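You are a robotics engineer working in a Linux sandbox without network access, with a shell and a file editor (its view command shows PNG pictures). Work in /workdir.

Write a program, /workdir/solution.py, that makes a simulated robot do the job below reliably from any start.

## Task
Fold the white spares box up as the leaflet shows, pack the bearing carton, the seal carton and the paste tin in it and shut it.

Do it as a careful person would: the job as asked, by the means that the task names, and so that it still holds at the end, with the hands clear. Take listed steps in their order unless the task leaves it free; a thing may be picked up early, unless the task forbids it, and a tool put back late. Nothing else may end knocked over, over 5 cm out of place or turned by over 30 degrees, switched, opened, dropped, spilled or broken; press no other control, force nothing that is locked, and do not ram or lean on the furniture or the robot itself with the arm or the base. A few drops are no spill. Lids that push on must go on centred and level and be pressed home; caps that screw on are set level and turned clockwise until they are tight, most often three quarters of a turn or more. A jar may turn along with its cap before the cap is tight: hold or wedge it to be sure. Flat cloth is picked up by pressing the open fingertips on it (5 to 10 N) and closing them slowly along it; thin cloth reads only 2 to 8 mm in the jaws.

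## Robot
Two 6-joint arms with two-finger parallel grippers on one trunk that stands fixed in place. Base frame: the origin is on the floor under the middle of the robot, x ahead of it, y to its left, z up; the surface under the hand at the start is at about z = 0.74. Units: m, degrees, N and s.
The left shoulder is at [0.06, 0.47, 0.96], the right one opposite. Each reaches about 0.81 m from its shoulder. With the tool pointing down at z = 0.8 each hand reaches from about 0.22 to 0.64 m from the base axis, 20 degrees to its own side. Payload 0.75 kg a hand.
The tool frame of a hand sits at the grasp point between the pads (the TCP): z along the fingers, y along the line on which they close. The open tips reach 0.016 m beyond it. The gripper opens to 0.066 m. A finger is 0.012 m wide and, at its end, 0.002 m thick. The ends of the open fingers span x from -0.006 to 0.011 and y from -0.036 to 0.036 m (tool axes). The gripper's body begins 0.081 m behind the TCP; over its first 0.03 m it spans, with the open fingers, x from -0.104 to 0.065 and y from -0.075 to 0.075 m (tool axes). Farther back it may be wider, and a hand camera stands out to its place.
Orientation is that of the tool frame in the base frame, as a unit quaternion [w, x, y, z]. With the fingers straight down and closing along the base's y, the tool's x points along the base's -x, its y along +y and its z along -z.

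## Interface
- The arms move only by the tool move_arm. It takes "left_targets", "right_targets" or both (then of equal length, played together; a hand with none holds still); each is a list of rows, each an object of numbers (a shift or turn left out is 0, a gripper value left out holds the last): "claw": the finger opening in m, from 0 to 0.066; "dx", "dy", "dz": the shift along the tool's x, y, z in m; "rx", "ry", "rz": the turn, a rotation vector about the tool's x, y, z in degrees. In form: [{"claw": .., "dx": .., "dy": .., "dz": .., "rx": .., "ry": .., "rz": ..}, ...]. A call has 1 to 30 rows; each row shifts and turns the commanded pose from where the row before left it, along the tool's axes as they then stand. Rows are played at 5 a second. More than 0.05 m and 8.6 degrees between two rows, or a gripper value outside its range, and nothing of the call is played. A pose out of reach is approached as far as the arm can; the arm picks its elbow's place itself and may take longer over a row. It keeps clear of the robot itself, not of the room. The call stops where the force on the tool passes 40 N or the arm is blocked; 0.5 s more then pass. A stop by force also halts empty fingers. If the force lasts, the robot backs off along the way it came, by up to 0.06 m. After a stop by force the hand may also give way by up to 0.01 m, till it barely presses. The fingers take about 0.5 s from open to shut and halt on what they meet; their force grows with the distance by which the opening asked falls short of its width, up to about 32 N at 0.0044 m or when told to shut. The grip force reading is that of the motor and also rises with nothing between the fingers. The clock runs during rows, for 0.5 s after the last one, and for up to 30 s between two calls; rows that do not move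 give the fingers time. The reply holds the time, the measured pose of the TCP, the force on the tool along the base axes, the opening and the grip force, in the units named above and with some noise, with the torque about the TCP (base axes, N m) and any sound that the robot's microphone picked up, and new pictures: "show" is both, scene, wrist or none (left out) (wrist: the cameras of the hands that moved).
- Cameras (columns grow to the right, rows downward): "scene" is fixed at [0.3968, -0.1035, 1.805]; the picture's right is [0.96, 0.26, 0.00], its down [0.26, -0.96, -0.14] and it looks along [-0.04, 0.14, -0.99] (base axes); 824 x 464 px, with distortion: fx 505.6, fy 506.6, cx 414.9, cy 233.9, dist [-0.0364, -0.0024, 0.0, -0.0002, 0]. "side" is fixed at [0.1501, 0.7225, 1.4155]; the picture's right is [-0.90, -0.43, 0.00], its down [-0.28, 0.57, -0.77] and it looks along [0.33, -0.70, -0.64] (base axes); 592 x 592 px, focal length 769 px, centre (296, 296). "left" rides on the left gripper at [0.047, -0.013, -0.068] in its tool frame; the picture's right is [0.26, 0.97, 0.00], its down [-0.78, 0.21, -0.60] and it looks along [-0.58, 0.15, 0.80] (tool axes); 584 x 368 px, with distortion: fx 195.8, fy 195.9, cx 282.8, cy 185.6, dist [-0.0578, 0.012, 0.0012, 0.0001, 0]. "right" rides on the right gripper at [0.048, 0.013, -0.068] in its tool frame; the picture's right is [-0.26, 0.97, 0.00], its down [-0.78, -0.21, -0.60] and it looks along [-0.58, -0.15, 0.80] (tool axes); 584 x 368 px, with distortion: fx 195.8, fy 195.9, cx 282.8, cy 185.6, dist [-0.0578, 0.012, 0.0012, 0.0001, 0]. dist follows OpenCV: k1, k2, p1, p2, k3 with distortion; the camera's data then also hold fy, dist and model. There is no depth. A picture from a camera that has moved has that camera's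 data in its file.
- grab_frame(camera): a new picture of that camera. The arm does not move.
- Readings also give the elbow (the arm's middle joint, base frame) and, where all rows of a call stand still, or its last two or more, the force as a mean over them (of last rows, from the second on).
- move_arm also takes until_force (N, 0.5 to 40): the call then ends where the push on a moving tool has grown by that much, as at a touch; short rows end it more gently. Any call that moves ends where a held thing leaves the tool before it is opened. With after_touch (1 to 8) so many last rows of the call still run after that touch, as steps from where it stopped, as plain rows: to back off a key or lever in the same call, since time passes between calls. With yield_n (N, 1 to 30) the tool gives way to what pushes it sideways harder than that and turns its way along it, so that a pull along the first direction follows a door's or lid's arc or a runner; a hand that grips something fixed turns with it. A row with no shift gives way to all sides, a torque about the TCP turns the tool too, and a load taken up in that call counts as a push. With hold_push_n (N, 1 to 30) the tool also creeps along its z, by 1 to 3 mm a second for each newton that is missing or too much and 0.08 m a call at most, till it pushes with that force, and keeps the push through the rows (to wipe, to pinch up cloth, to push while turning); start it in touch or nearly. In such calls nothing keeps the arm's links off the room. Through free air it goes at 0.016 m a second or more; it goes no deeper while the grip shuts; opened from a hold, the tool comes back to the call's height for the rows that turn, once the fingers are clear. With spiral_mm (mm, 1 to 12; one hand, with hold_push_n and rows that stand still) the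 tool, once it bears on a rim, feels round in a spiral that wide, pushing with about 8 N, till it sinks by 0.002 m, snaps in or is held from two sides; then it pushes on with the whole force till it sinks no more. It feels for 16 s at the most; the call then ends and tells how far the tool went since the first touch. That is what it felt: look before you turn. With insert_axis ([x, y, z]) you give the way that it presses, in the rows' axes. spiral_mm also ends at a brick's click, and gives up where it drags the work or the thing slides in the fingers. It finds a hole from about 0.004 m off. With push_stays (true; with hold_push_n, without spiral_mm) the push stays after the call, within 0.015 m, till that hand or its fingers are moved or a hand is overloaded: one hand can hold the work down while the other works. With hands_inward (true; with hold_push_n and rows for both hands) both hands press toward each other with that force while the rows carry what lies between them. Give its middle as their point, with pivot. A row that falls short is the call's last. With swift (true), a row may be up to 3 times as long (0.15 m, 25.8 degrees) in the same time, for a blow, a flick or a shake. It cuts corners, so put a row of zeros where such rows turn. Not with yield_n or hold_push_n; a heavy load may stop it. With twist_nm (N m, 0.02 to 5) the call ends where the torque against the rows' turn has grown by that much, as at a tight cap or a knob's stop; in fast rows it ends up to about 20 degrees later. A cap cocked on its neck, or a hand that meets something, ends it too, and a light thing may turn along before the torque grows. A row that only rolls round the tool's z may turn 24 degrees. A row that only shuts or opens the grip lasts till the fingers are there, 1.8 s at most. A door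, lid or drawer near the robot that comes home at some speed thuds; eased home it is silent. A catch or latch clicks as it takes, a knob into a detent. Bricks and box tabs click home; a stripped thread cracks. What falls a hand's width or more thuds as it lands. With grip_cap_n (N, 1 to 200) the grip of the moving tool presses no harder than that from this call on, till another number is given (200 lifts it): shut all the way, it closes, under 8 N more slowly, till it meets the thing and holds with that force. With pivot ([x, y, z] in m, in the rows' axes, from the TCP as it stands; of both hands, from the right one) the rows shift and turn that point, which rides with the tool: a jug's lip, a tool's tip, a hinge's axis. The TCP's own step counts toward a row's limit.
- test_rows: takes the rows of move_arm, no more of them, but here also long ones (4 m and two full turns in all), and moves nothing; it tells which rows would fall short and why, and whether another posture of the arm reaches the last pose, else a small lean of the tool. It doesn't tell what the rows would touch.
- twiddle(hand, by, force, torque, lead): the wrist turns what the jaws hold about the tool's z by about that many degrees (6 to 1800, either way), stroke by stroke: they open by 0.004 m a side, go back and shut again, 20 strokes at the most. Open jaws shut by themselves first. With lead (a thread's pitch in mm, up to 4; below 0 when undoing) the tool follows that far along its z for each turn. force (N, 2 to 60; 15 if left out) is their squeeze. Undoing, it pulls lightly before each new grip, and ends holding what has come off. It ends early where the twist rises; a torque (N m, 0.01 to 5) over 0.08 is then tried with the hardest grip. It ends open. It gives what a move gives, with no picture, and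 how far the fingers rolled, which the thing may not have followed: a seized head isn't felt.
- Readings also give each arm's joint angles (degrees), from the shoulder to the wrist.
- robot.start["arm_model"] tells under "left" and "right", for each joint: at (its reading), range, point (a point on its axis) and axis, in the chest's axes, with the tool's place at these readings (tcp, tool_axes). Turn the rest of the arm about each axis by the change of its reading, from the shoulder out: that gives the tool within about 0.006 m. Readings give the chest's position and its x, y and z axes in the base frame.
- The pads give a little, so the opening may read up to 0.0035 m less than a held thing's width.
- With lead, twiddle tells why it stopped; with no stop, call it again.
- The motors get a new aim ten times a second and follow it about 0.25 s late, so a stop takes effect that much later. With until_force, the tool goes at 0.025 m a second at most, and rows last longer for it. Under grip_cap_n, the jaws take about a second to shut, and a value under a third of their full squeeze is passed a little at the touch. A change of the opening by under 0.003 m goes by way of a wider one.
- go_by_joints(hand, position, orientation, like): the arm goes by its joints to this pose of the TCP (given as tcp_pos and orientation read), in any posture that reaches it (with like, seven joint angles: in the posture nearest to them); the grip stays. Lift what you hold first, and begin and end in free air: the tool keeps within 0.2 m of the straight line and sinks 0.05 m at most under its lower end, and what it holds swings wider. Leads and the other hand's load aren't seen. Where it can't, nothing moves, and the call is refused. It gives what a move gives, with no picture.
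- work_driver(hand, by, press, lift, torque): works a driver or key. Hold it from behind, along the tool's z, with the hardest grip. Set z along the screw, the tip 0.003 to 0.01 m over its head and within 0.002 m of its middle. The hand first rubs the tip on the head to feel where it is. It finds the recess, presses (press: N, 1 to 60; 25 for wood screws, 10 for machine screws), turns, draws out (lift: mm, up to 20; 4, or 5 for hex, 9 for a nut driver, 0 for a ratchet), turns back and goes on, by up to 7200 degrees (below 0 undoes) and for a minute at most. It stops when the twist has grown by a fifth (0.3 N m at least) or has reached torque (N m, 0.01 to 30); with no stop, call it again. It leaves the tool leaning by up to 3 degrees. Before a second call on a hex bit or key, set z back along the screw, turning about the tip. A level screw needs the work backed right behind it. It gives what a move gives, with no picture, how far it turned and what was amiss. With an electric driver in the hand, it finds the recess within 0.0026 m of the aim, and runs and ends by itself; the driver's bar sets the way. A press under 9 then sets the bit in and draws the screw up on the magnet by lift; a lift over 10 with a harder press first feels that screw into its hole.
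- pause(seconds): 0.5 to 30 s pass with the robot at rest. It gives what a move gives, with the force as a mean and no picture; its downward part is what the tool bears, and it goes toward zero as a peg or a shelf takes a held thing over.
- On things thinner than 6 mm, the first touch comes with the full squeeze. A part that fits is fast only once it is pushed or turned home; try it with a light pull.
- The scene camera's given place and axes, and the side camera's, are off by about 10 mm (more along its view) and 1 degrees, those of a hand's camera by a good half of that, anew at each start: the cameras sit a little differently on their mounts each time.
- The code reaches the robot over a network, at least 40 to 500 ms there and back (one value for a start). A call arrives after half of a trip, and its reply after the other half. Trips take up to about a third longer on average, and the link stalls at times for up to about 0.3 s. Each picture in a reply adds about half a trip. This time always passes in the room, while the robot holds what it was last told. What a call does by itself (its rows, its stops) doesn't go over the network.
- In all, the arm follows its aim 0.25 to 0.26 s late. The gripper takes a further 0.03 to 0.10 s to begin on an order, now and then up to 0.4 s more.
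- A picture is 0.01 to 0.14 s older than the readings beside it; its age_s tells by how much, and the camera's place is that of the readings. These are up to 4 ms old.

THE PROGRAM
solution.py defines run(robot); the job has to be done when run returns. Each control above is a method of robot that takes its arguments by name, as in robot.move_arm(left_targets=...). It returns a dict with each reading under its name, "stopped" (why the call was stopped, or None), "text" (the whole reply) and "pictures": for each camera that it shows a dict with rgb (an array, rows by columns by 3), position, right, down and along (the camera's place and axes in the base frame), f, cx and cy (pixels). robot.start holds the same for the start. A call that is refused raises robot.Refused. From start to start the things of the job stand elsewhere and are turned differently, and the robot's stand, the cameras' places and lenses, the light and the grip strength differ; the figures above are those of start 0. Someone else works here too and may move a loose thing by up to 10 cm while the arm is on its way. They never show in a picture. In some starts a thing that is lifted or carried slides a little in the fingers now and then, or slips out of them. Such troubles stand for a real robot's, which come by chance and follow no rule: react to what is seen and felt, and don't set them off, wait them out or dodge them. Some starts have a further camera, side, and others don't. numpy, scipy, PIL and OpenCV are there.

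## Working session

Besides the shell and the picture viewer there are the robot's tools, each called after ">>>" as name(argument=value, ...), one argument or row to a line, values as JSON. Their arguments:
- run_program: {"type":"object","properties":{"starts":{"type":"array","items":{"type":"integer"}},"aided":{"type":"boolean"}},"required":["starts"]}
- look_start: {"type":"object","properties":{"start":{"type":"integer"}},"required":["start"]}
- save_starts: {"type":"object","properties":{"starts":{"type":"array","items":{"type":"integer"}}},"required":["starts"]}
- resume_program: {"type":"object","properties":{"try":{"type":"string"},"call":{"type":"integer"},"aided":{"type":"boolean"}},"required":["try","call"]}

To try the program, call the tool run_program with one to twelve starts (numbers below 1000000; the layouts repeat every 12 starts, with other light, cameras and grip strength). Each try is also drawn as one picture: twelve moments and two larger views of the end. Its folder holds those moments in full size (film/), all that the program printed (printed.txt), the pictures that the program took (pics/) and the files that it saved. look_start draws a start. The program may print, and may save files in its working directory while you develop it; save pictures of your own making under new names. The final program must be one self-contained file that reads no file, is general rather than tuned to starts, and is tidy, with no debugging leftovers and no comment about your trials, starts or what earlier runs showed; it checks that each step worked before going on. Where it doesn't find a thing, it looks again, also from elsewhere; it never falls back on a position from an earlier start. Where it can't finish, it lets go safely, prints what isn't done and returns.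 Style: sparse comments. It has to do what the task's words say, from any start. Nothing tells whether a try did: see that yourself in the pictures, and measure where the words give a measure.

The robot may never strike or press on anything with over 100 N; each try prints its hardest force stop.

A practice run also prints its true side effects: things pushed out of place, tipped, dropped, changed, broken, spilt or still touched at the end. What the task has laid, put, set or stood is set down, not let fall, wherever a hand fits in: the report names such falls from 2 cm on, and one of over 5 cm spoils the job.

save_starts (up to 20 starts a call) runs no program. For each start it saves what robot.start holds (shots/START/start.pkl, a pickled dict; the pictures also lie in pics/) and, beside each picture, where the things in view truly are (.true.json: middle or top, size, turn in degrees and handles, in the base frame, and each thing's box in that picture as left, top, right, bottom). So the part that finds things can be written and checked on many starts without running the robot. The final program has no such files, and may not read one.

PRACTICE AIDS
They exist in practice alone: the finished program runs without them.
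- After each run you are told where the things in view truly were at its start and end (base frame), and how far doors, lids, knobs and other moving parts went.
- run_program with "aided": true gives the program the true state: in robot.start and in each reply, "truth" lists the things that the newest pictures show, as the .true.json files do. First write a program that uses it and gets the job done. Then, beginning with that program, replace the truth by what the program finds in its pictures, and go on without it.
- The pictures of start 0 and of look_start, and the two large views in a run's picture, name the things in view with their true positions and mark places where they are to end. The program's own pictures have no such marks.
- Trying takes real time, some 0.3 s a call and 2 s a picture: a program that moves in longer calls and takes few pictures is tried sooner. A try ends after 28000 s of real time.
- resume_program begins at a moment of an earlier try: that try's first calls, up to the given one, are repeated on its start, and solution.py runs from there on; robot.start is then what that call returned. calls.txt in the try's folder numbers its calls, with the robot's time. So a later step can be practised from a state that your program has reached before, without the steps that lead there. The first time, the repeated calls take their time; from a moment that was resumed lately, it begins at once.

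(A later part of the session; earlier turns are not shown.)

>>> run_program(
  starts=[12,13,14,19,20,23],
  aided=true,
)

```text
start 12: the program ran to its end; ended at 1796 s after 983 calls; force stops 0; side effects: none; picture: runs/045_start12/film.png
truly, at the start (base frame, m): white spares box middle [0.364, -0.027, 0.741], turned 179.0 degrees; bearing carton middle [0.414, 0.277, 0.749], turned -27.0 degrees; white spares box inside top [0.364, -0.029, 0.743], turned 179.0 degrees; seal carton middle [0.561, 0.343, 0.749], turned -151.0 degrees; paste tin middle [0.335, 0.239, 0.749], turned -33.0 degrees; white spares box front wall middle [0.366, 0.08, 0.741], turned to -0.0 degrees (shut 90.0, open 0.0); white spares box right side middle [0.252, -0.025, 0.741], turned to 0.0 degrees (shut 90.0, open 0.0); white spares box wall top middle [0.367, 0.109, 0.741], turned to -0.0 degrees (shut 90.0, open 0.0); white spares box left side middle [0.476, -0.029, 0.741], turned to 0.0 degrees (shut 90.0, open 0.0); white spares box back wall middle [0.362, -0.134, 0.741], turned to -0.0 degrees (shut 90.0, open 0.0); white spares box right front ear middle [0.254, 0.083, 0.741], turned to -0.0 degrees (shut 90.0, open 0.0); white spares box inner wall middle [0.368, 0.138, 0.741], turned to -0.0 degrees (shut 90.0, open 0.0); white spares box left front ear middle [0.478, 0.078, 0.741], turned to -0.0 degrees (shut 90.0, open 0.0); white spares box right back ear middle [0.25, -0.131, 0.741], turned to 0.0 degrees (shut 90.0, open 0.0); white spares box left back ear middle [0.474, -0.136, 0.741], turned to 0.0 degrees (shut 90.0, open 0.0); white spares box lid middle [0.36, -0.236, 0.741], turned to 0.0 degrees (shut 90.0, open 0.0)
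truly, at the end (base frame, m): white spares box middle [0.416, 0.009, 0.741], turned -179.0 degrees; white spares box inside top [0.416, 0.008, 0.743], turned -179.0 degrees; push cap middle [0.35, -0.555, 0.746], turned -90.0 degrees; push cap middle [0.44, -0.555, 0.746], turned -90.0 degrees; axle nut middle [0.395, -0.615, 0.747], turned -90.0 degrees; bumper roller middle [0.305, -0.63, 0.749], turned -90.0 degrees; sealed bearing middle [0.395, -0.69, 0.744], turned -90.0 degrees; drive wheel middle [0.51, -0.65, 0.761], turned -90.0 degrees; axle spacer middle [0.305, -0.705, 0.744], turned -90.0 degrees; white spares box wall top middle [0.414, 0.088, 0.794], turned to 72.1 degrees (shut 90.0, open 0.0); white spares box front wall middle [0.414, 0.091, 0.767], turned to 89.8 degrees (shut 90.0, open 0.0)
truly, parts that move: white spares box front wall turns from 90 (shut) to 0 (open) degrees: -0 at the start, -5.1 to 90.6 on the way, 89.8 at the end; white spares box right side turns from 90 (shut) to 0 (open) degrees: 0 at the start, 0 to 161.3 on the way, 89.5 at the end; white spares box wall top turns from 90 (shut) to 0 (open) degrees: -0 at the start, -0.5 to 79.6 on the way, 72.1 at the end; white spares box left side turns from 90 (shut) to 0 (open) degrees: 0 at the start, 0 to 160.8 on the way, 89.5 at the end; white spares box back wall turns from 90 (shut) to 0 (open) degrees: -0 at the start, -2.1 to 90.5 on the way, 89.9 at the end; white spares box right front ear turns from 90 (shut) to 0 (open) degrees: -0 at the start, -78.3 to 166 on the way, 89.6 at the end; white spares box inner wall turns from 90 (shut) to 0 (open) degrees: -0 at the start, -0.1 to 133.4 on the way, 106.7 at the end; white spares box left front ear turns from 90 (shut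) to 0 (open) degrees: -0 at the start, -75.6 to 164.7 on the way, 89.6 at the end
DONE n=983 t=1796 real=1454 cpu=68 Sn90 Sf90 Efn90 Eff90 Ebn90 Ebf90 F90 T72 I107 B90 L92 Wn95 Wf91 K88

start 13: the program ran to its end; ended at 386 s after 222 calls; force stops 0; side effects: none; picture: runs/045_start13/film.png
truly, at the start (base frame, m): white spares box middle [0.471, -0.048, 0.741], turned 180.0 degrees; bearing carton middle [0.398, 0.26, 0.749], turned -40.0 degrees; white spares box inside top [0.471, -0.05, 0.743], turned 180.0 degrees; seal carton middle [0.528, 0.232, 0.749], turned -94.0 degrees; paste tin middle [0.629, 0.236, 0.749], turned 45.0 degrees; white spares box right side middle [0.359, -0.047, 0.741], turned to 0.0 degrees (shut 90.0, open 0.0); white spares box inner wall middle [0.472, 0.116, 0.741], turned to -0.0 degrees (shut 90.0, open 0.0); white spares box right front ear middle [0.36, 0.06, 0.741], turned to -0.0 degrees (shut 90.0, open 0.0); white spares box right back ear middle [0.358, -0.154, 0.741], turned to 0.0 degrees (shut 90.0, open 0.0); white spares box wall top middle [0.472, 0.088, 0.741], turned to -0.0 degrees (shut 90.0, open 0.0); white spares box front wall middle [0.472, 0.059, 0.741], turned to -0.0 degrees (shut 90.0, open 0.0); white spares box right lid wing middle [0.368, -0.26, 0.741], turned to 0.0 degrees (shut 90.0, open 0.0); white spares box back wall middle [0.47, -0.155, 0.741], turned to -0.0 degrees (shut 90.0, open 0.0); white spares box left front ear middle [0.584, 0.059, 0.741], turned to -0.0 degrees (shut 90.0, open 0.0); white spares box lid middle [0.469, -0.257, 0.741], turned to 0.0 degrees (shut 90.0, open 0.0); white spares box left side middle [0.583, -0.049, 0.741],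 turned to 0.0 degrees (shut 90.0, open 0.0)
truly, at the end (base frame, m): white spares box middle [0.53, -0.035, 0.742], turned -178.0 degrees; bearing carton middle [0.398, 0.26, 0.749], turned -40.0 degrees; white spares box inside top [0.53, -0.037, 0.743], turned -178.0 degrees; seal carton middle [0.528, 0.232, 0.749], turned -94.0 degrees; paste tin middle [0.629, 0.236, 0.749], turned 45.0 degrees; push cap middle [0.4, -0.555, 0.746], turned -90.0 degrees; bumper roller middle [0.355, -0.63, 0.749], turned -90.0 degrees; push cap middle [0.49, -0.555, 0.746], turned -90.0 degrees; axle nut middle [0.445, -0.615, 0.747], turned -90.0 degrees; white spares box right lid wing middle [0.436, -0.251, 0.742], turned to 0.1 degrees (shut 90.0, open 0.0); white spares box lid flap middle [0.541, -0.342, 0.742], turned to 0.0 degrees (shut 90.0, open 0.0); axle spacer middle [0.355, -0.705, 0.744], turned -90.0 degrees; sealed bearing middle [0.445, -0.69, 0.744], turned -90.0 degrees; white spares box lid middle [0.537, -0.244, 0.741], turned to 0.0 degrees (shut 90.0, open 0.0); drive wheel middle [0.56, -0.65, 0.761], turned -90.0 degrees; white spares box right back ear middle [0.43, -0.146, 0.76], turned to 0.1 degrees (shut 90.0, open 0.0)
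truly, parts that move: white spares box right side turns from 90 (shut) to 0 (open) degrees: 0 at the start, 0 to 105.7 on the way, 47.8 at the end; white spares box inner wall turns from 90 (shut) to 0 (open) degrees: -0 at the start, -0.1 to -0 on the way, -0.1 at the end; white spares box right front ear turns from 90 (shut) to 0 (open) degrees: -0 at the start, -0 to -0 on the way, -0 at the end; white spares box right back ear turns from 90 (shut) to 0 (open) degrees: 0 at the start, 0 to 0.1 on the way, 0.1 at the end; white spares box wall top turns from 90 (shut) to 0 (open) degrees: -0 at the start, -0.1 to -0 on the way, -0.1 at the end; white spares box front wall turns from 90 (shut) to 0 (open) degrees: -0 at the start, -0 to 0.4 on the way, 0.4 at the end; white spares box right lid wing turns from 90 (shut) to 0 (open) degrees: 0 at the start, 0 to 0.1 on the way, 0.1 at the end; white spares box back wall turns from 90 (shut) to 0 (open) degrees: -0 at the start, -0 to 0.4 on the way, -0 at the end
FAILED fold_sides: no side is up n=222 t=386 real=292 cpu=17 Sn48

start 14: the program ran to its end; ended at 1768 s after 862 calls; force stops 1, the hardest at 40 N; side effects: none; picture: runs/045_start14/film.png
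truly, at the start (base frame, m): white spares box middle [0.374, -0.029, 0.741], turned -174.0 degrees; bearing carton middle [0.389, 0.273, 0.749], turned 165.0 degrees; white spares box inside top [0.374, -0.031, 0.743], turned -174.0 degrees; seal carton middle [0.638, 0.282, 0.749], turned 22.0 degrees; paste tin middle [0.286, 0.217, 0.749], turned -175.0 degrees; white spares box right side middle [0.262, -0.04, 0.741], turned to 0.0 degrees (shut 90.0, open 0.0); white spares box right back ear middle [0.273, -0.147, 0.741], turned to 0.0 degrees (shut 90.0, open 0.0); white spares box right front ear middle [0.252, 0.067, 0.741], turned to -0.0 degrees (shut 90.0, open 0.0); white spares box back wall middle [0.385, -0.136, 0.741], turned to -0.0 degrees (shut 90.0, open 0.0); white spares box front wall middle [0.363, 0.077, 0.741], turned to -0.0 degrees (shut 90.0, open 0.0); white spares box wall top middle [0.36, 0.106, 0.741], turned to -0.0 degrees (shut 90.0, open 0.0); white spares box inner wall middle [0.358, 0.135, 0.741], turned to -0.0 degrees (shut 90.0, open 0.0); white spares box left side middle [0.485, -0.018, 0.741], turned to 0.0 degrees (shut 90.0, open 0.0); white spares box right lid wing middle [0.294, -0.251, 0.741], turned to 0.0 degrees (shut 90.0, open 0.0); white spares box lid middle [0.395, -0.238, 0.741], turned to 0.0 degrees (shut 90.0, open 0.0); white spares box left back ear middle [0.496, -0.124, 0.741], turned to 0.0 degrees (shut 90.0, open 0.0)
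truly, at the end (base frame, m): white spares box middle [0.459, -0.024, 0.742], turned -173.0 degrees; bearing carton middle [0.389, 0.273, 0.749], turned 165.0 degrees; white spares box inside top [0.46, -0.025, 0.743], turned -173.0 degrees; seal carton middle [0.638, 0.282, 0.749], turned 22.0 degrees; paste tin middle [0.286, 0.217, 0.749], turned -175.0 degrees; push cap middle [0.35, -0.555, 0.746], turned -90.0 degrees; push cap middle [0.44, -0.555, 0.746], turned -90.0 degrees; axle nut middle [0.395, -0.615, 0.747], turned -90.0 degrees; bumper roller middle [0.305, -0.63, 0.749], turned -90.0 degrees; white spares box lid flap middle [0.498, -0.328, 0.742], turned to 0.5 degrees (shut 90.0, open 0.0); white spares box right lid wing middle [0.385, -0.247, 0.744], turned to 6.0 degrees (shut 90.0, open 0.0); sealed bearing middle [0.395, -0.69, 0.744], turned -90.0 degrees; drive wheel middle [0.51, -0.65, 0.761], turned -90.0 degrees; axle spacer middle [0.305, -0.705, 0.744], turned -90.0 degrees; white spares box lid middle [0.486, -0.231, 0.741], turned to 0.0 degrees (shut 90.0, open 0.0); white spares box left lid wing middle [0.566, -0.224, 0.761], turned to 93.2 degrees (shut 90.0, open 0.0)
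truly, parts that move: white spares box right side turns from 90 (shut) to 0 (open) degrees: 0 at the start, 0 to 161.5 on the way, 88.8 at the end; white spares box right back ear turns from 90 (shut) to 0 (open) degrees: 0 at the start, -78.9 to 165.7 on the way, 90.3 at the end; white spares box right front ear turns from 90 (shut) to 0 (open) degrees: -0 at the start, -78.9 to 165.3 on the way, 89.3 at the end; white spares box back wall turns from 90 (shut) to 0 (open) degrees: -0 at the start, -1.4 to 2 on the way, -0 at the end; white spares box front wall turns from 90 (shut) to 0 (open) degrees: -0 at the start, -5.4 to 90.7 on the way, 50.9 at the end; white spares box wall top turns from 90 (shut) to 0 (open) degrees: -0 at the start, -0.4 to 75.9 on the way, 40.5 at the end; white spares box inner wall turns from 90 (shut) to 0 (open) degrees: -0 at the start, -0 to 135.4 on the way, 73.1 at the end; white spares box left side turns from 90 (shut) to 0 (open) degrees: 0 at the start, 0 to 161 on the way, 86.6 at the end
FAILED fold_lid: a lid wing is not up n=862 t=1767 real=1231 cpu=66 Sn89 Sf87 Efn89 Eff88 Ebn90 Ebf88 F51 T40 I73 Wn6 Wf93

start 19: the program ran to its end; ended at 2275 s after 1100 calls; force stops 6, the hardest at 44 N; side effects: none; picture: runs/045_start19/film.png
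truly, at the start (base frame, m): white spares box middle [0.36, -0.042, 0.741], turned -151.0 degrees; bearing carton middle [0.335, 0.283, 0.749], turned 103.0 degrees; white spares box inside top [0.361, -0.043, 0.743], turned -151.0 degrees; seal carton middle [0.437, 0.229, 0.749], turned -161.0 degrees; paste tin middle [0.528, 0.245, 0.749], turned 68.0 degrees; white spares box right side middle [0.262, -0.097, 0.741], turned to 0.0 degrees (shut 90.0, open 0.0); white spares box front wall middle [0.307, 0.052, 0.741], turned to -0.0 degrees (shut 90.0, open 0.0); white spares box back wall middle [0.412, -0.135, 0.741], turned to -0.0 degrees (shut 90.0, open 0.0); white spares box left side middle [0.457, 0.013, 0.741], turned to 0.0 degrees (shut 90.0, open 0.0); white spares box wall top middle [0.293, 0.077, 0.741], turned to -0.0 degrees (shut 90.0, open 0.0); white spares box right front ear middle [0.209, -0.003, 0.741], turned to -0.0 degrees (shut 90.0, open 0.0); white spares box right back ear middle [0.315, -0.19, 0.741], turned to 0.0 degrees (shut 90.0, open 0.0); white spares box left front ear middle [0.405, 0.107, 0.741], turned to -0.0 degrees (shut 90.0, open 0.0); white spares box inner wall middle [0.279, 0.102, 0.741], turned to -0.0 degrees (shut 90.0, open 0.0); white spares box left back ear middle [0.51, -0.08, 0.741], turned to 0.0 degrees (shut 90.0, open 0.0); white spares box lid middle [0.462, -0.224, 0.741], turned to 0.0 degrees (shut 90.0, open 0.0)
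truly, at the end (base frame, m): white spares box middle [0.424, 0.071, 0.741], turned -178.0 degrees; bearing carton middle [0.465, 0.089, 0.752], turned 3.0 degrees; white spares box inside top [0.424, 0.069, 0.743], turned -178.0 degrees; seal carton middle [0.376, 0.061, 0.752], turned 157.0 degrees; paste tin middle [0.426, 0.027, 0.752], turned 11.0 degrees; push cap middle [0.3, -0.555, 0.746], turned -90.0 degrees; push cap middle [0.39, -0.555, 0.746], turned -90.0 degrees; axle nut middle [0.345, -0.615, 0.747], turned -90.0 degrees; white spares box lid flap middle [0.433, -0.163, 0.871], turned to 70.9 degrees (shut 90.0, open 0.0); bumper roller middle [0.255, -0.63, 0.749], turned -90.0 degrees; drive wheel middle [0.46, -0.65, 0.761], turned -90.0 degrees; white spares box inner wall middle [0.419, 0.193, 0.781], turned to 68.8 degrees (shut 90.0, open 0.0); white spares box wall top middle [0.419, 0.204, 0.757], turned to 38.3 degrees (shut 90.0, open 0.0); sealed bearing middle [0.345, -0.69, 0.744], turned -90.0 degrees; axle spacer middle [0.255, -0.705, 0.744], turned -90.0 degrees; white spares box right front ear middle [0.363, 0.149, 0.767], turned to 86.6 degrees (shut 90.0, open 0.0)
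truly, parts that move: white spares box right side turns from 90 (shut) to 0 (open) degrees: 0 at the start, 0 to 161.6 on the way, 89.5 at the end; white spares box front wall turns from 90 (shut) to 0 (open) degrees: -0 at the start, -9.2 to 90.7 on the way, 13.9 at the end; white spares box back wall turns from 90 (shut) to 0 (open) degrees: -0 at the start, -2.3 to 42 on the way, 4.8 at the end; white spares box left side turns from 90 (shut) to 0 (open) degrees: 0 at the start, 0 to 160.6 on the way, 87.6 at the end; white spares box wall top turns from 90 (shut) to 0 (open) degrees: -0 at the start, -0.1 to 80.2 on the way, 38.3 at the end; white spares box right front ear turns from 90 (shut) to 0 (open) degrees: -0 at the start, -78.9 to 164.2 on the way, 86.6 at the end; white spares box right back ear turns from 90 (shut) to 0 (open) degrees: 0 at the start, -78.8 to 166 on the way, 92 at the end; white spares box left front ear turns from 90 (shut) to 0 (open) degrees: -0 at the start, -74.8 to 165.8 on the way, 86.8 at the end
FAILED close: the back wall is flat (an arm was stopped in row 10 (right hand): the force on the tool passed its limit at 40 N (the readings are from after the stop); the commanded pose is now the measured one) n=1100 t=2274 real=1758 cpu=81 Sn90 Sf88 Efn87 Eff87 Ebn92 Ebf91 F14 T38 I69 B5 L39 Wn96 Wf93 K71

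start 20: the program ran to its end; ended at 994 s after 503 calls; force stops 1, the hardest at 42 N; side effects: none; picture: runs/045_start20/film.png
truly, at the start (base frame, m): white spares box middle [0.392, -0.271, 0.741], turned 146.0 degrees; bearing carton middle [0.469, 0.014, 0.749], turned -126.0 degrees; white spares box inside top [0.391, -0.273, 0.743], turned 146.0 degrees; seal carton middle [0.519, -0.046, 0.749], turned -6.0 degrees; paste tin middle [0.382, -0.023, 0.749], turned 176.0 degrees; box leaflet middle [0.504, -0.549, 0.873], turned -131.0 degrees; white spares box left back ear middle [0.425, -0.422, 0.741], turned to 0.0 degrees (shut 90.0, open 0.0); white spares box left side middle [0.485, -0.334, 0.741], turned to 0.0 degrees (shut 90.0, open 0.0); white spares box back wall middle [0.332, -0.36, 0.741], turned to -0.0 degrees (shut 90.0, open 0.0); white spares box right front ear middle [0.359, -0.119, 0.741], turned to -0.0 degrees (shut 90.0, open 0.0); white spares box left lid wing middle [0.358, -0.504, 0.741], turned to 0.0 degrees (shut 90.0, open 0.0); white spares box left front ear middle [0.545, -0.245, 0.741], turned to -0.0 degrees (shut 90.0, open 0.0); white spares box lid middle [0.275, -0.445, 0.741], turned to 0.0 degrees (shut 90.0, open 0.0); white spares box front wall middle [0.452, -0.182, 0.741], turned to -0.0 degrees (shut 90.0, open 0.0); white spares box right back ear middle [0.24, -0.297, 0.741], turned to 0.0 degrees (shut 90.0, open 0.0); white spares box right side middle [0.299, -0.209, 0.741], turned to 0.0 degrees (shut 90.0, open 0.0)
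truly, at the end (base frame, m): white spares box middle [0.384, -0.171, 0.742], turned 154.0 degrees; bearing carton middle [0.627, -0.23, 0.749], turned 175.0 degrees; white spares box inside top [0.383, -0.172, 0.743], turned 154.0 degrees; seal carton middle [0.625, -0.153, 0.749], turned 24.0 degrees; paste tin middle [0.711, -0.199, 0.749], turned 87.0 degrees; box leaflet middle [0.504, -0.549, 0.873], turned -131.0 degrees; white spares box left lid wing middle [0.383, -0.406, 0.742], turned to 0.1 degrees (shut 90.0, open 0.0); white spares box lid flap middle [0.25, -0.447, 0.742], turned to 0.0 degrees (shut 90.0, open 0.0); white spares box lid middle [0.293, -0.359, 0.741], turned to 0.1 degrees (shut 90.0, open 0.0); white spares box left back ear middle [0.404, -0.268, 0.769], turned to 89.1 degrees (shut 90.0, open 0.0); white spares box back wall middle [0.337, -0.267, 0.742], turned to -0.1 degrees (shut 90.0, open 0.0); white spares box right lid wing middle [0.2, -0.318, 0.742], turned to 0.4 degrees (shut 90.0, open 0.0); white spares box right back ear middle [0.246, -0.217, 0.766], turned to -35.5 degrees (shut 90.0, open 0.0); white spares box left side middle [0.463, -0.209, 0.767], turned to 85.3 degrees (shut 90.0, open 0.0); white spares box right side middle [0.305, -0.132, 0.767], turned to 87.8 degrees (shut 90.0, open 0.0); white spares box left front ear middle [0.471, -0.127, 0.769], turned to 92.6 degrees (shut 90.0, open 0.0)
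truly, parts that move: white spares box left back ear turns from 90 (shut) to 0 (open) degrees: 0 at the start, -76.8 to 166.2 on the way, 89.1 at the end; white spares box left side turns from 90 (shut) to 0 (open) degrees: 0 at the start, 0 to 160.8 on the way, 85.3 at the end; white spares box back wall turns from 90 (shut) to 0 (open) degrees: -0 at the start, -1.5 to 0.9 on the way, -0.1 at the end; white spares box right front ear turns from 90 (shut) to 0 (open) degrees: -0 at the start, -73.4 to 166 on the way, 88.8 at the end; white spares box left lid wing turns from 90 (shut) to 0 (open) degrees: 0 at the start, 0 to 0.1 on the way, 0.1 at the end; white spares box left front ear turns from 90 (shut) to 0 (open) degrees: -0 at the start, -76.8 to 166.7 on the way, 92.6 at the end; white spares box lid turns from 90 (shut) to 0 (open) degrees: 0 at the start, -0.4 to 0.4 on the way, 0.1 at the end; white spares box front wall turns from 90 (shut) to 0 (open) degrees: -0 at the start, -5.5 to 1.9 on the way, 0 at the end
FAILED fold_ears: an ear is not in (no arm can get at the back ear-) n=503 t=994 real=708 cpu=43 Sn88 Sf85 Efn89 Eff93 Ebn-36 Ebf89

start 23: the program ran to its end; ended at 754 s after 405 calls; force stops 1, the hardest at 40 N; side effects: none; picture: runs/045_start23/film.png
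truly, at the start (base frame, m): white spares box middle [0.415, -0.267, 0.741], turned 136.0 degrees; bearing carton middle [0.502, 0.026, 0.749], turned -152.0 degrees; white spares box inside top [0.414, -0.268, 0.743], turned 136.0 degrees; seal carton middle [0.371, -0.051, 0.749], turned -148.0 degrees; paste tin middle [0.639, -0.154, 0.749], turned 106.0 degrees; white spares box back wall middle [0.34, -0.343, 0.741], turned to -0.0 degrees (shut 90.0, open 0.0); white spares box left back ear middle [0.42, -0.421, 0.741], turned to 0.0 degrees (shut 90.0, open 0.0); white spares box lid middle [0.268, -0.416, 0.741], turned to 0.0 degrees (shut 90.0, open 0.0); white spares box left lid wing middle [0.339, -0.49, 0.741], turned to 0.0 degrees (shut 90.0, open 0.0); white spares box left side middle [0.495, -0.345, 0.741], turned to 0.0 degrees (shut 90.0, open 0.0); white spares box right back ear middle [0.26, -0.265, 0.741], turned to 0.0 degrees (shut 90.0, open 0.0); white spares box right lid wing middle [0.194, -0.347, 0.741], turned to 0.0 degrees (shut 90.0, open 0.0); white spares box right side middle [0.335, -0.188, 0.741], turned to 0.0 degrees (shut 90.0, open 0.0); white spares box lid flap middle [0.2, -0.486, 0.741], turned to 0.0 degrees (shut 90.0, open 0.0); white spares box right front ear middle [0.41, -0.112, 0.741], turned to -0.0 degrees (shut 90.0, open 0.0); white spares box front wall middle [0.49, -0.19, 0.741], turned to -0.0 degrees (shut 90.0, open 0.0)
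truly, at the end (base frame, m): white spares box middle [0.372, -0.166, 0.742], turned 156.0 degrees; bearing carton middle [0.409, -0.558, 0.749], turned -123.0 degrees; white spares box inside top [0.371, -0.168, 0.743], turned 156.0 degrees; seal carton middle [0.346, -0.642, 0.749], turned -148.0 degrees; paste tin middle [0.639, -0.154, 0.749], turned 106.0 degrees; white spares box left lid wing middle [0.379, -0.402, 0.742], turned to 0.4 degrees (shut 90.0, open 0.0); white spares box lid flap middle [0.247, -0.446, 0.742], turned to 0.0 degrees (shut 90.0, open 0.0); white spares box lid middle [0.287, -0.358, 0.741], turned to -0.0 degrees (shut 90.0, open 0.0); white spares box left back ear middle [0.428, -0.302, 0.765], turned to -37.3 degrees (shut 90.0, open 0.0); white spares box back wall middle [0.329, -0.264, 0.741], turned to 0.3 degrees (shut 90.0, open 0.0); white spares box right lid wing middle [0.193, -0.319, 0.742], turned to 0.2 degrees (shut 90.0, open 0.0); box leaflet middle [0.644, -0.479, 0.873], turned -117.0 degrees; white spares box right back ear middle [0.235, -0.216, 0.766], turned to -38.3 degrees (shut 90.0, open 0.0); white spares box left side middle [0.453, -0.203, 0.768], turned to 85.6 degrees (shut 90.0, open 0.0); white spares box right side middle [0.292, -0.131, 0.768], turned to 87.8 degrees (shut 90.0, open 0.0); white spares box left front ear middle [0.475, -0.103, 0.769], turned to 42.8 degrees (shut 90.0, open 0.0)
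truly, parts that move: white spares box back wall turns from 90 (shut) to 0 (open) degrees: -0 at the start, -2.1 to 0.9 on the way, 0.3 at the end; white spares box left back ear turns from 90 (shut) to 0 (open) degrees: 0 at the start, -77.4 to 0.4 on the way, -37.3 at the end; white spares box lid turns from 90 (shut) to 0 (open) degrees: 0 at the start, -1.3 to 0.5 on the way, -0 at the end; white spares box left lid wing turns from 90 (shut) to 0 (open) degrees: 0 at the start, 0 to 0.4 on the way, 0.4 at the end; white spares box left side turns from 90 (shut) to 0 (open) degrees: 0 at the start, 0 to 160.9 on the way, 85.6 at the end; white spares box right back ear turns from 90 (shut) to 0 (open) degrees: 0 at the start, -78.2 to 0.1 on the way, -38.3 at the end; white spares box right lid wing turns from 90 (shut) to 0 (open) degrees: 0 at the start, 0 to 0.2 on the way, 0.2 at the end; white spares box right side turns from 90 (shut) to 0 (open) degrees: 0 at the start, 0 to 161.1 on the way, 87.8 at the end
FAILED fold_ears: an arm was stopped in row 3 (left hand): the force on the tool passed its limit at 40 N (the readings are from after the stop) (hand on the other arm); the commanded pose is now the measured one n=405 t=753 real=586 cpu=40 Sn88 Sf86 Efn-38 Eff43 Ebn-38 Ebf-37
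```

```bash
cd /workdir && wc -l src/*.py dev/*.py && ls runs | tail -12
```

```text
    90 src/a_geom.py
   164 src/b_arm.py
    96 src/bb_box.py
   202 src/c_see.py
   176 src/cc_scene.py
   103 src/d_move.py
   166 src/e_plan.py
    59 src/ee_watch.py
   268 src/f_fold.py
   111 src/g_lid.py
   130 src/h_pack.py
   206 src/j_job.py
    71 dev/cal.py
    28 dev/cal2.py
    24 dev/cal3.py
    27 dev/cal4.py
     7 dev/cal5.py
    62 dev/dry.py
     7 dev/ed.py
    26 dev/feas.py
    13 dev/ff.py
    40 dev/fing.py
    22 dev/fr.py
    18 dev/fr2.py
    13 dev/gv.py
   121 dev/h.py
     7 dev/jt.py
     8 dev/k.py
    35 dev/kin.py
    16 dev/mont.py
    22 dev/rect.py
    17 dev/sc.py
     6 dev/t1.py
    11 dev/tb.py
     9 dev/tipv.py
    15 dev/top.py
    11 dev/u.py
   124 dev/x.py
    52 dev/y.py
  2583 total
044_start18
044_start19
044_start20
044_start21
044_start22
044_start23
045_start12
045_start13
045_start14
045_start19
045_start20
045_start23
```

```bash
cd /workdir && cat src/a_geom.py src/b_arm.py src/bb_box.py
```

```text
import re
from itertools import product
from typing import NamedTuple

import cv2
import numpy as np
from scipy.ndimage import map_coordinates
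from scipy.optimize import least_squares
from scipy.spatial.distance import cdist
from scipy.spatial.transform import Rotation

inv, norm = np.linalg.inv, np.linalg.norm
MM = 1e-3
TABLE = 0.74
CARD = 0.0028


class Failed(Exception):
    pass


class Stopped(Failed):
    pass


class OutOfReach(Failed):
    pass


# ---------------------------------------------------------------- geometry

def rot(axis, a):
    c, s = np.cos(a), np.sin(a)
    if axis == 'z':
        return np.array([[c, -s, 0], [s, c, 0], [0, 0, 1.]])
    if axis == 'y':
        return np.array([[c, 0, s], [0, 1., 0], [-s, 0, c]])
    return np.array([[1., 0, 0], [0, c, -s], [0, s, c]])


def turn(v):
    return cv2.Rodrigues(np.array(v, float))[0]


def turn_of(R):
    return Rotation.from_matrix(R).as_rotvec()


def pose(R=np.eye(3), p=(0, 0, 0)):
    T = np.eye(4)
    T[:3, :3], T[:3, 3] = R, p
    return T


def nudge(x):
    return pose(turn(x[:3]), x[3:6])


def carry(T, points):
    return np.asarray(points) @ T[:3, :3].T + T[:3, 3]


def unit(v):
    return np.asarray(v, float) / norm(v, axis=-1, keepdims=True)


def wrap(a):
    return (a + np.pi) % (2 * np.pi) - np.pi


def blend(A, B, s):
    R = A[:3, :3] @ turn(s * turn_of(A[:3, :3].T @ B[:3, :3]))
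    return pose(R, A[:3, 3] + s * (B[:3, 3] - A[:3, 3]))


def aim(azimuth, lean, roll):
    azimuth, lean, roll = np.radians([azimuth, lean, roll])
    return rot('z', azimuth) @ rot('y', np.pi - lean) @ rot('z', roll)


def axes(z, y):
    z = unit(z)
    x = unit(np.cross(y, z))
    return np.c_[x, np.cross(z, x), z]


def on_table(place):
    return pose(rot('z', place[2]), [place[0], place[1], TABLE])


# ---------------------------------------------------------------- arms

SIDE = {'left': 1, 'right': -1}
UPPER, CRANK, FORE, HAND = np.hypot(.3, .05955), np.arctan2(.05955, .3), .3, .19974
LOW = np.radians([-172, -100, 24, -172, -102, -172])
HIGH = np.radians([172, 68, 156, 172, 123, 172])
STIFFNESS = np.array([145, 265, 227, 70, 50, 10])
TIP = pose(p=[.0025, 0, .0155])
WIDE = 0.066


def shoulder(hand):
    return np.array([.06, .47 * SIDE[hand], .96])


def forward(hand, q):
    A = rot('z', q[0])
    B = A @ rot('y', q[1] + q[2])
    R = B @ rot('z', q[3]) @ rot('y', q[4]) @ rot('z', q[5])
    upper = (A @ rot('y', q[1] + CRANK))[:, 2]
    return pose(R, shoulder(hand) + UPPER * upper + FORE * B[:, 2] + HAND * R[:, 2])


def inverse(hand, T):
    """Joint angles for one pose or a stack of poses."""
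    x, y, z = np.moveaxis(T[..., :3, 3] - HAND * T[..., :3, 2] - shoulder(hand), -1, 0)
    bend = np.arccos(np.clip((x * x + y * y + z * z - UPPER ** 2 - FORE ** 2) / (2 * UPPER * FORE), -1, 1))
    q1, q3 = np.arctan2(y, x), bend + CRANK
    q2 = np.arctan2(np.hypot(x, y), z) - CRANK - np.arctan2(FORE * np.sin(bend), UPPER + FORE * np.cos(bend))
    c1, s1, c, s = (np.asarray(v)[..., None] for v in (np.cos(q1), np.sin(q1), np.cos(q2 + q3), np.sin(q2 + q3)))
    out, across = c1 * T[..., 0, :3] + s1 * T[..., 1, :3], c1 * T[..., 1, :3] - s1 * T[..., 0, :3]
    under, ahead = c * out - s * T[..., 2, :3], s * out + c * T[..., 2, :3]
    return np.stack([q1, q2, q3, np.arctan2(across[..., 2], under[..., 2]), np.arccos(np.clip(ahead[..., 2], -1, 1)),
                     np.arctan2(ahead[..., 1], -ahead[..., 0])], -1)


def drag(q):
    """Middle and half width of the band by which each joint trails its command."""
    rising = .85 + 1.24 * np.sin(q[1] + CRANK) + .88 * np.sin(q[1] + q[2])
    plus = np.array([-.14, .22, .03, -.17, -.2, -.13])
    minus = np.array([.15, rising, .87, .17, .25, .17])
    return np.radians(plus + minus) / 2, np.radians(minus - plus) / 2


class Step(NamedTuple):
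    """A pose of the fingertips, the opening asked for, and a force to exert at a spot of the hand."""
    pose: np.ndarray
    claw: float
    push: np.ndarray = np.zeros(3)
    spot: np.ndarray = np.zeros(3)

    def shifted(self, by):
        return self._replace(pose=pose(p=by) @ self.pose)

    def raised(self, by):
        return self.shifted([0, 0, by])

    def pressing(self, force):
        return self._replace(push=np.array([0, 0, -force]))

    def opened(self, claw):
        return self._replace(claw=claw)

    def toward(self, other, s):
        return Step(blend(self.pose, other.pose, s), other.claw, self.push + s * (other.push - self.push), other.spot)


class Arm:
    """One arm. Its poses are true poses of the point between the fingertips' ends."""

    def __init__(self, hand):
        self.hand = hand
        self.errors = np.zeros(21)
        self.mount = None
        self.command = None
        self.way = np.zeros(6)
        self.trim = np.zeros(6)
        self.step = Step(np.eye(4), WIDE)
        self.claw = WIDE
        self.ready = self.at_rest = False

    def read(self, reply):
        q = np.radians(np.delete(reply[self.hand + '_joint angles'], 2))
        q[[0, 3, 5]] *= -SIDE[self.hand]
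        miss = reply[self.hand + '_tcp_pos'] - forward(self.hand, q)[:3, 3]
        J = self.jacobian(q)
        self.q = q + J.T @ np.linalg.solve(J @ J.T + .003 * np.eye(3), miss)
        self.opening = reply[self.hand + '_opening']
        self.force = np.array(reply[self.hand + '_contact_force'])

    def jacobian(self, q, point=(0, 0, 0)):
        at = carry(forward(self.hand, q), point)
        return np.array([carry(forward(self.hand, q + d), point) - at for d in 1e-5 * np.eye(6)]).T / 1e-5

    def effort(self, q, step):
        """By how much the joints must be commanded beyond q to push as the step asks."""
        if not step.push.any():
            return np.zeros(6)
        return step.push @ self.jacobian(q, carry(TIP, step.spot)) / STIFFNESS

    def base(self, errors=None):
        foot = shoulder(self.hand)
        return pose(p=foot) @ nudge((self.errors if errors is None else errors)[6:12]) @ pose(p=-foot)

    def true(self, q, errors=None):
        e = self.errors if errors is None else errors
        q = q + e[:6]
        q[2] += .011 * np.sin(q[1] + q[2])
        return self.base(e) @ forward(self.hand, q) @ TIP @ pose(p=e[12:15])

    def eye(self, errors=None):
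        return self.mount @ nudge((self.errors if errors is None else errors)[15:])

    @property
    def tip(self):
        return self.true(self.q)

    def joints(self, T):
        read = inv(self.base()) @ T @ inv(TIP)
        for _ in range(4):
            q = inverse(self.hand, read) - self.errors[:6]
            read = forward(self.hand, q + self.errors[:6]) @ inv(self.true(q)) @ T
        return q

    def reaches(self, T):
        q = self.joints(T)
        return bool(np.all(q > LOW) and np.all(q < HIGH))

    def commands(self, steps):
        """Commanded poses that take the joints through the steps in spite of their friction."""
        at, out = self.joints(self.step.pose) if self.step.push.any() else self.q, []
        for step in steps:
            q = np.clip(self.joints(step.pose), LOW - .02, HIGH + .02)
            change, effort = q - at, self.effort(q, step)
            way = np.sign(effort) if norm(step.push) > norm(self.step.push) + 4 else self.way
            moves = (np.abs(change) > np.radians(.4 if effort.any() else .12)) | (change * way > 0)
            way = np.where(moves, np.sign(change), way)
            self.trim = self.trim * (way == self.way) * np.exp(-np.abs(change) / .2)
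            self.way, self.step, at = way, step, np.where(moves, q, at)
            middle, half = drag(q)
            if way[1] < 0 and step.push[2] < -.9 * norm(step.push):
                half[1] *= -.4
            out.append(forward(self.hand, q - middle + half * way + self.trim + effort))
        return out

    def make_up(self, share=1.):
        short = self.joints(self.step.pose) - self.q
        self.trim = np.clip(self.trim + share * short * ((short * self.way > 0) | (short * self.trim < 0)), -.016, .016)

    def row_to(self, T, claw):
        D = inv(self.command) @ T
        values = np.r_[D[:3, 3], np.degrees(turn_of(D[:3, :3]))]
        row = dict(zip(('dx', 'dy', 'dz', 'rx', 'ry', 'rz'), map(float, values)))
        self.command, claw = T, float(np.clip(claw, 0, WIDE))
        if abs(claw - self.claw) > .003:
            row['claw'] = self.claw = claw
        return row


def steps_between(A, B, shift, degrees):
    angle = np.degrees(norm(turn_of(A[:3, :3].T @ B[:3, :3])))
    return max(1, int(np.ceil(max(norm(B[:3, 3] - A[:3, 3]) / shift, angle / degrees) - 1e-6)))


# ---------------------------------------------------------------- the box

# Box frame: origin under the middle of the floor, y toward the front wall, z up; figures in mm.
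# Each panel: its parent, the middle of its crease, the way it points when flat, and its outline.
def mirrored(half):
    return half + [(-x, y) for x, y in half[::-1]]


def panel_table():
    panels = {
        'floor': (None, (0, 0), (0, 1), mirrored([(86.5, -81.5), (86.5, 81.5)])),
        'front': ('floor', (0, 81.5), (0, 1), mirrored([(86.5, 81.5), (86.5, 132.5)])),
        'top': ('front', (0, 132.5), (0, 1), mirrored([(83.3, 132.5), (83.3, 139)])),
        'inner': ('top', (0, 139), (0, 1), mirrored([(83.3, 139), (80.5, 187.3), (64, 187.3), (62, 190.3),
                                                     (32, 190.3), (30, 187.3)])),
        'back': ('floor', (0, -81.5), (0, -1), mirrored([(86.5, -133), (86.5, -81.5)])),
        'lid': ('back', (0, -133), (0, -1), mirrored([(82.7, -285.5), (82.7, -133)])),
        'tuck': ('lid', (0, -285.5), (0, -1), mirrored([(65.4, -328), (77.2, -285.5)]))}
    for m, s in ((1, '+'), (-1, '-')):
        for name, parent, (x, y), (u, v), outline in (
                ('side', 'floor', (86.5, 0), (1, 0), [(86.5, -78.5), (137, -78.5), (137, 78.5), (86.5, 78.5)]),
                ('front ear', 'side' + s, (112, 78.5), (0, 1),
                 [(89.2, 78.5), (135, 78.5), (135, 117), (125, 137), (89.2, 137)]),
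                ('back ear', 'side' + s, (112, -78.5), (0, -1),
                 [(89.2, -137), (125, -137), (135, -117), (135, -78.5), (89.2, -78.5)]),
                ('wing', 'lid', (82.7, -208), (1, 0), [(82.7, -278.5), (124.6, -262.2), (124.6, -185.5), (116.8, -170),
                                                       (106.2, -153.6), (94.7, -142.5), (82.7, -138.2)])):
            panels[name + s] = (parent, (m * x, y), (m * u, v), [(m * a, b) for a, b in outline[::m]])
    return panels


PANELS = panel_table()
UP = np.array([0, 0, 1.])


def family(name):
    return [name] + [n for child, (parent, *_) in PANELS.items() if parent == name for n in family(child)]


def crease(name):
    """Frame of a crease in the flat blank: x into the panel, y along the crease, z up."""
    _, (x, y), (u, v), _ = PANELS[name]
    return pose(rot('z', np.arctan2(v, u)), [x * MM, y * MM, CARD / 2])


def folded(place, angles):
    """For each panel, the motion that takes it from the flat blank to where it is."""
    frames = {None: on_table(place)}
    for name, (parent, *_) in PANELS.items():
        H = crease(name)
        frames[name] = frames[parent] @ H @ pose(rot('y', -np.radians(angles.get(name, 0)))) @ inv(H)
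    return frames


def slabs(place, angles, but=()):
    frames, out = folded(place, angles), []
    for name, (*_, outline) in PANELS.items():
        if name not in but:
            low, high = np.r_[np.min(outline, 0) * MM, 0], np.r_[np.max(outline, 0) * MM, CARD]
            out.append((frames[name] @ pose(p=(low + high) / 2), (high - low) / 2))
    return out


# ---------------------------------------------------------------- room for the hands

FINGER_BALLS = np.array([(0, 2, -5, 3), (0, 6, -16, 6), (0, 7, -30, 10), (-9, 11, -47, 11), (9, 11, -47, 11),
                         (-16, 13, -67, 13), (16, 13, -67, 13), (0, 14, -85, 16)]) * MM
BODY_BALLS = np.array([(x, y, -107, 13) for x in (-18, 13) for y in (-64, -32, 0, 32, 64)] + [
    (50, -13, -97, 18), (50, 13, -97, 18), (-88, 0, -143, 33), (-55, 0, -135, 24),
    (0, 0, -145, 44), (0, 0, -180, 40), (0, 0, -215, 40)]) * MM
FINGERS = 2 * len(FINGER_BALLS)
RADII = np.r_[FINGER_BALLS[:, 3], FINGER_BALLS[:, 3], BODY_BALLS[:, 3], [.04] * 6]


def balls(arm, poses, claws):
    """Joint angles, and spheres that fill fingers, hand and forearm, for a stack of tip poses."""
    q = inverse(arm.hand, inv(arm.base()) @ poses @ inv(TIP))
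    finger = FINGER_BALLS[:, :3] + np.asarray(claws)[..., None, None] * [0, .5, 0]
    body = np.broadcast_to(BODY_BALLS[:, :3], finger.shape[:-2] + (len(BODY_BALLS), 3))
    local = np.concatenate([finger, finger * [1, -1, 1], body], -2)
    centres = local @ np.swapaxes(poses[..., :3, :3], -1, -2) + poses[..., None, :3, 3]
    a, b = q[..., 0], q[..., 1] + CRANK
    elbow = shoulder(arm.hand) + UPPER * np.stack([np.cos(a) * np.sin(b), np.sin(a) * np.sin(b), np.cos(b)], -1)
    wrist, elbow = centres[..., -1:, :], carry(arm.base(), elbow)[..., None, :]
    forearm = wrist + np.linspace(.15, 1, 6)[:, None] * (elbow - wrist)
    return q - arm.errors[:6], np.concatenate([centres, forearm], -2)


def distance(points, blocks):
    best = np.full(points.shape[:-1], np.inf)
    for T, half in blocks:
        beyond = np.abs((points - T[:3, 3]) @ T[:3, :3]) - half
        best = np.minimum(best, norm(np.maximum(beyond, 0), axis=-1) + np.minimum(beyond.max(-1), 0))
    return best
```

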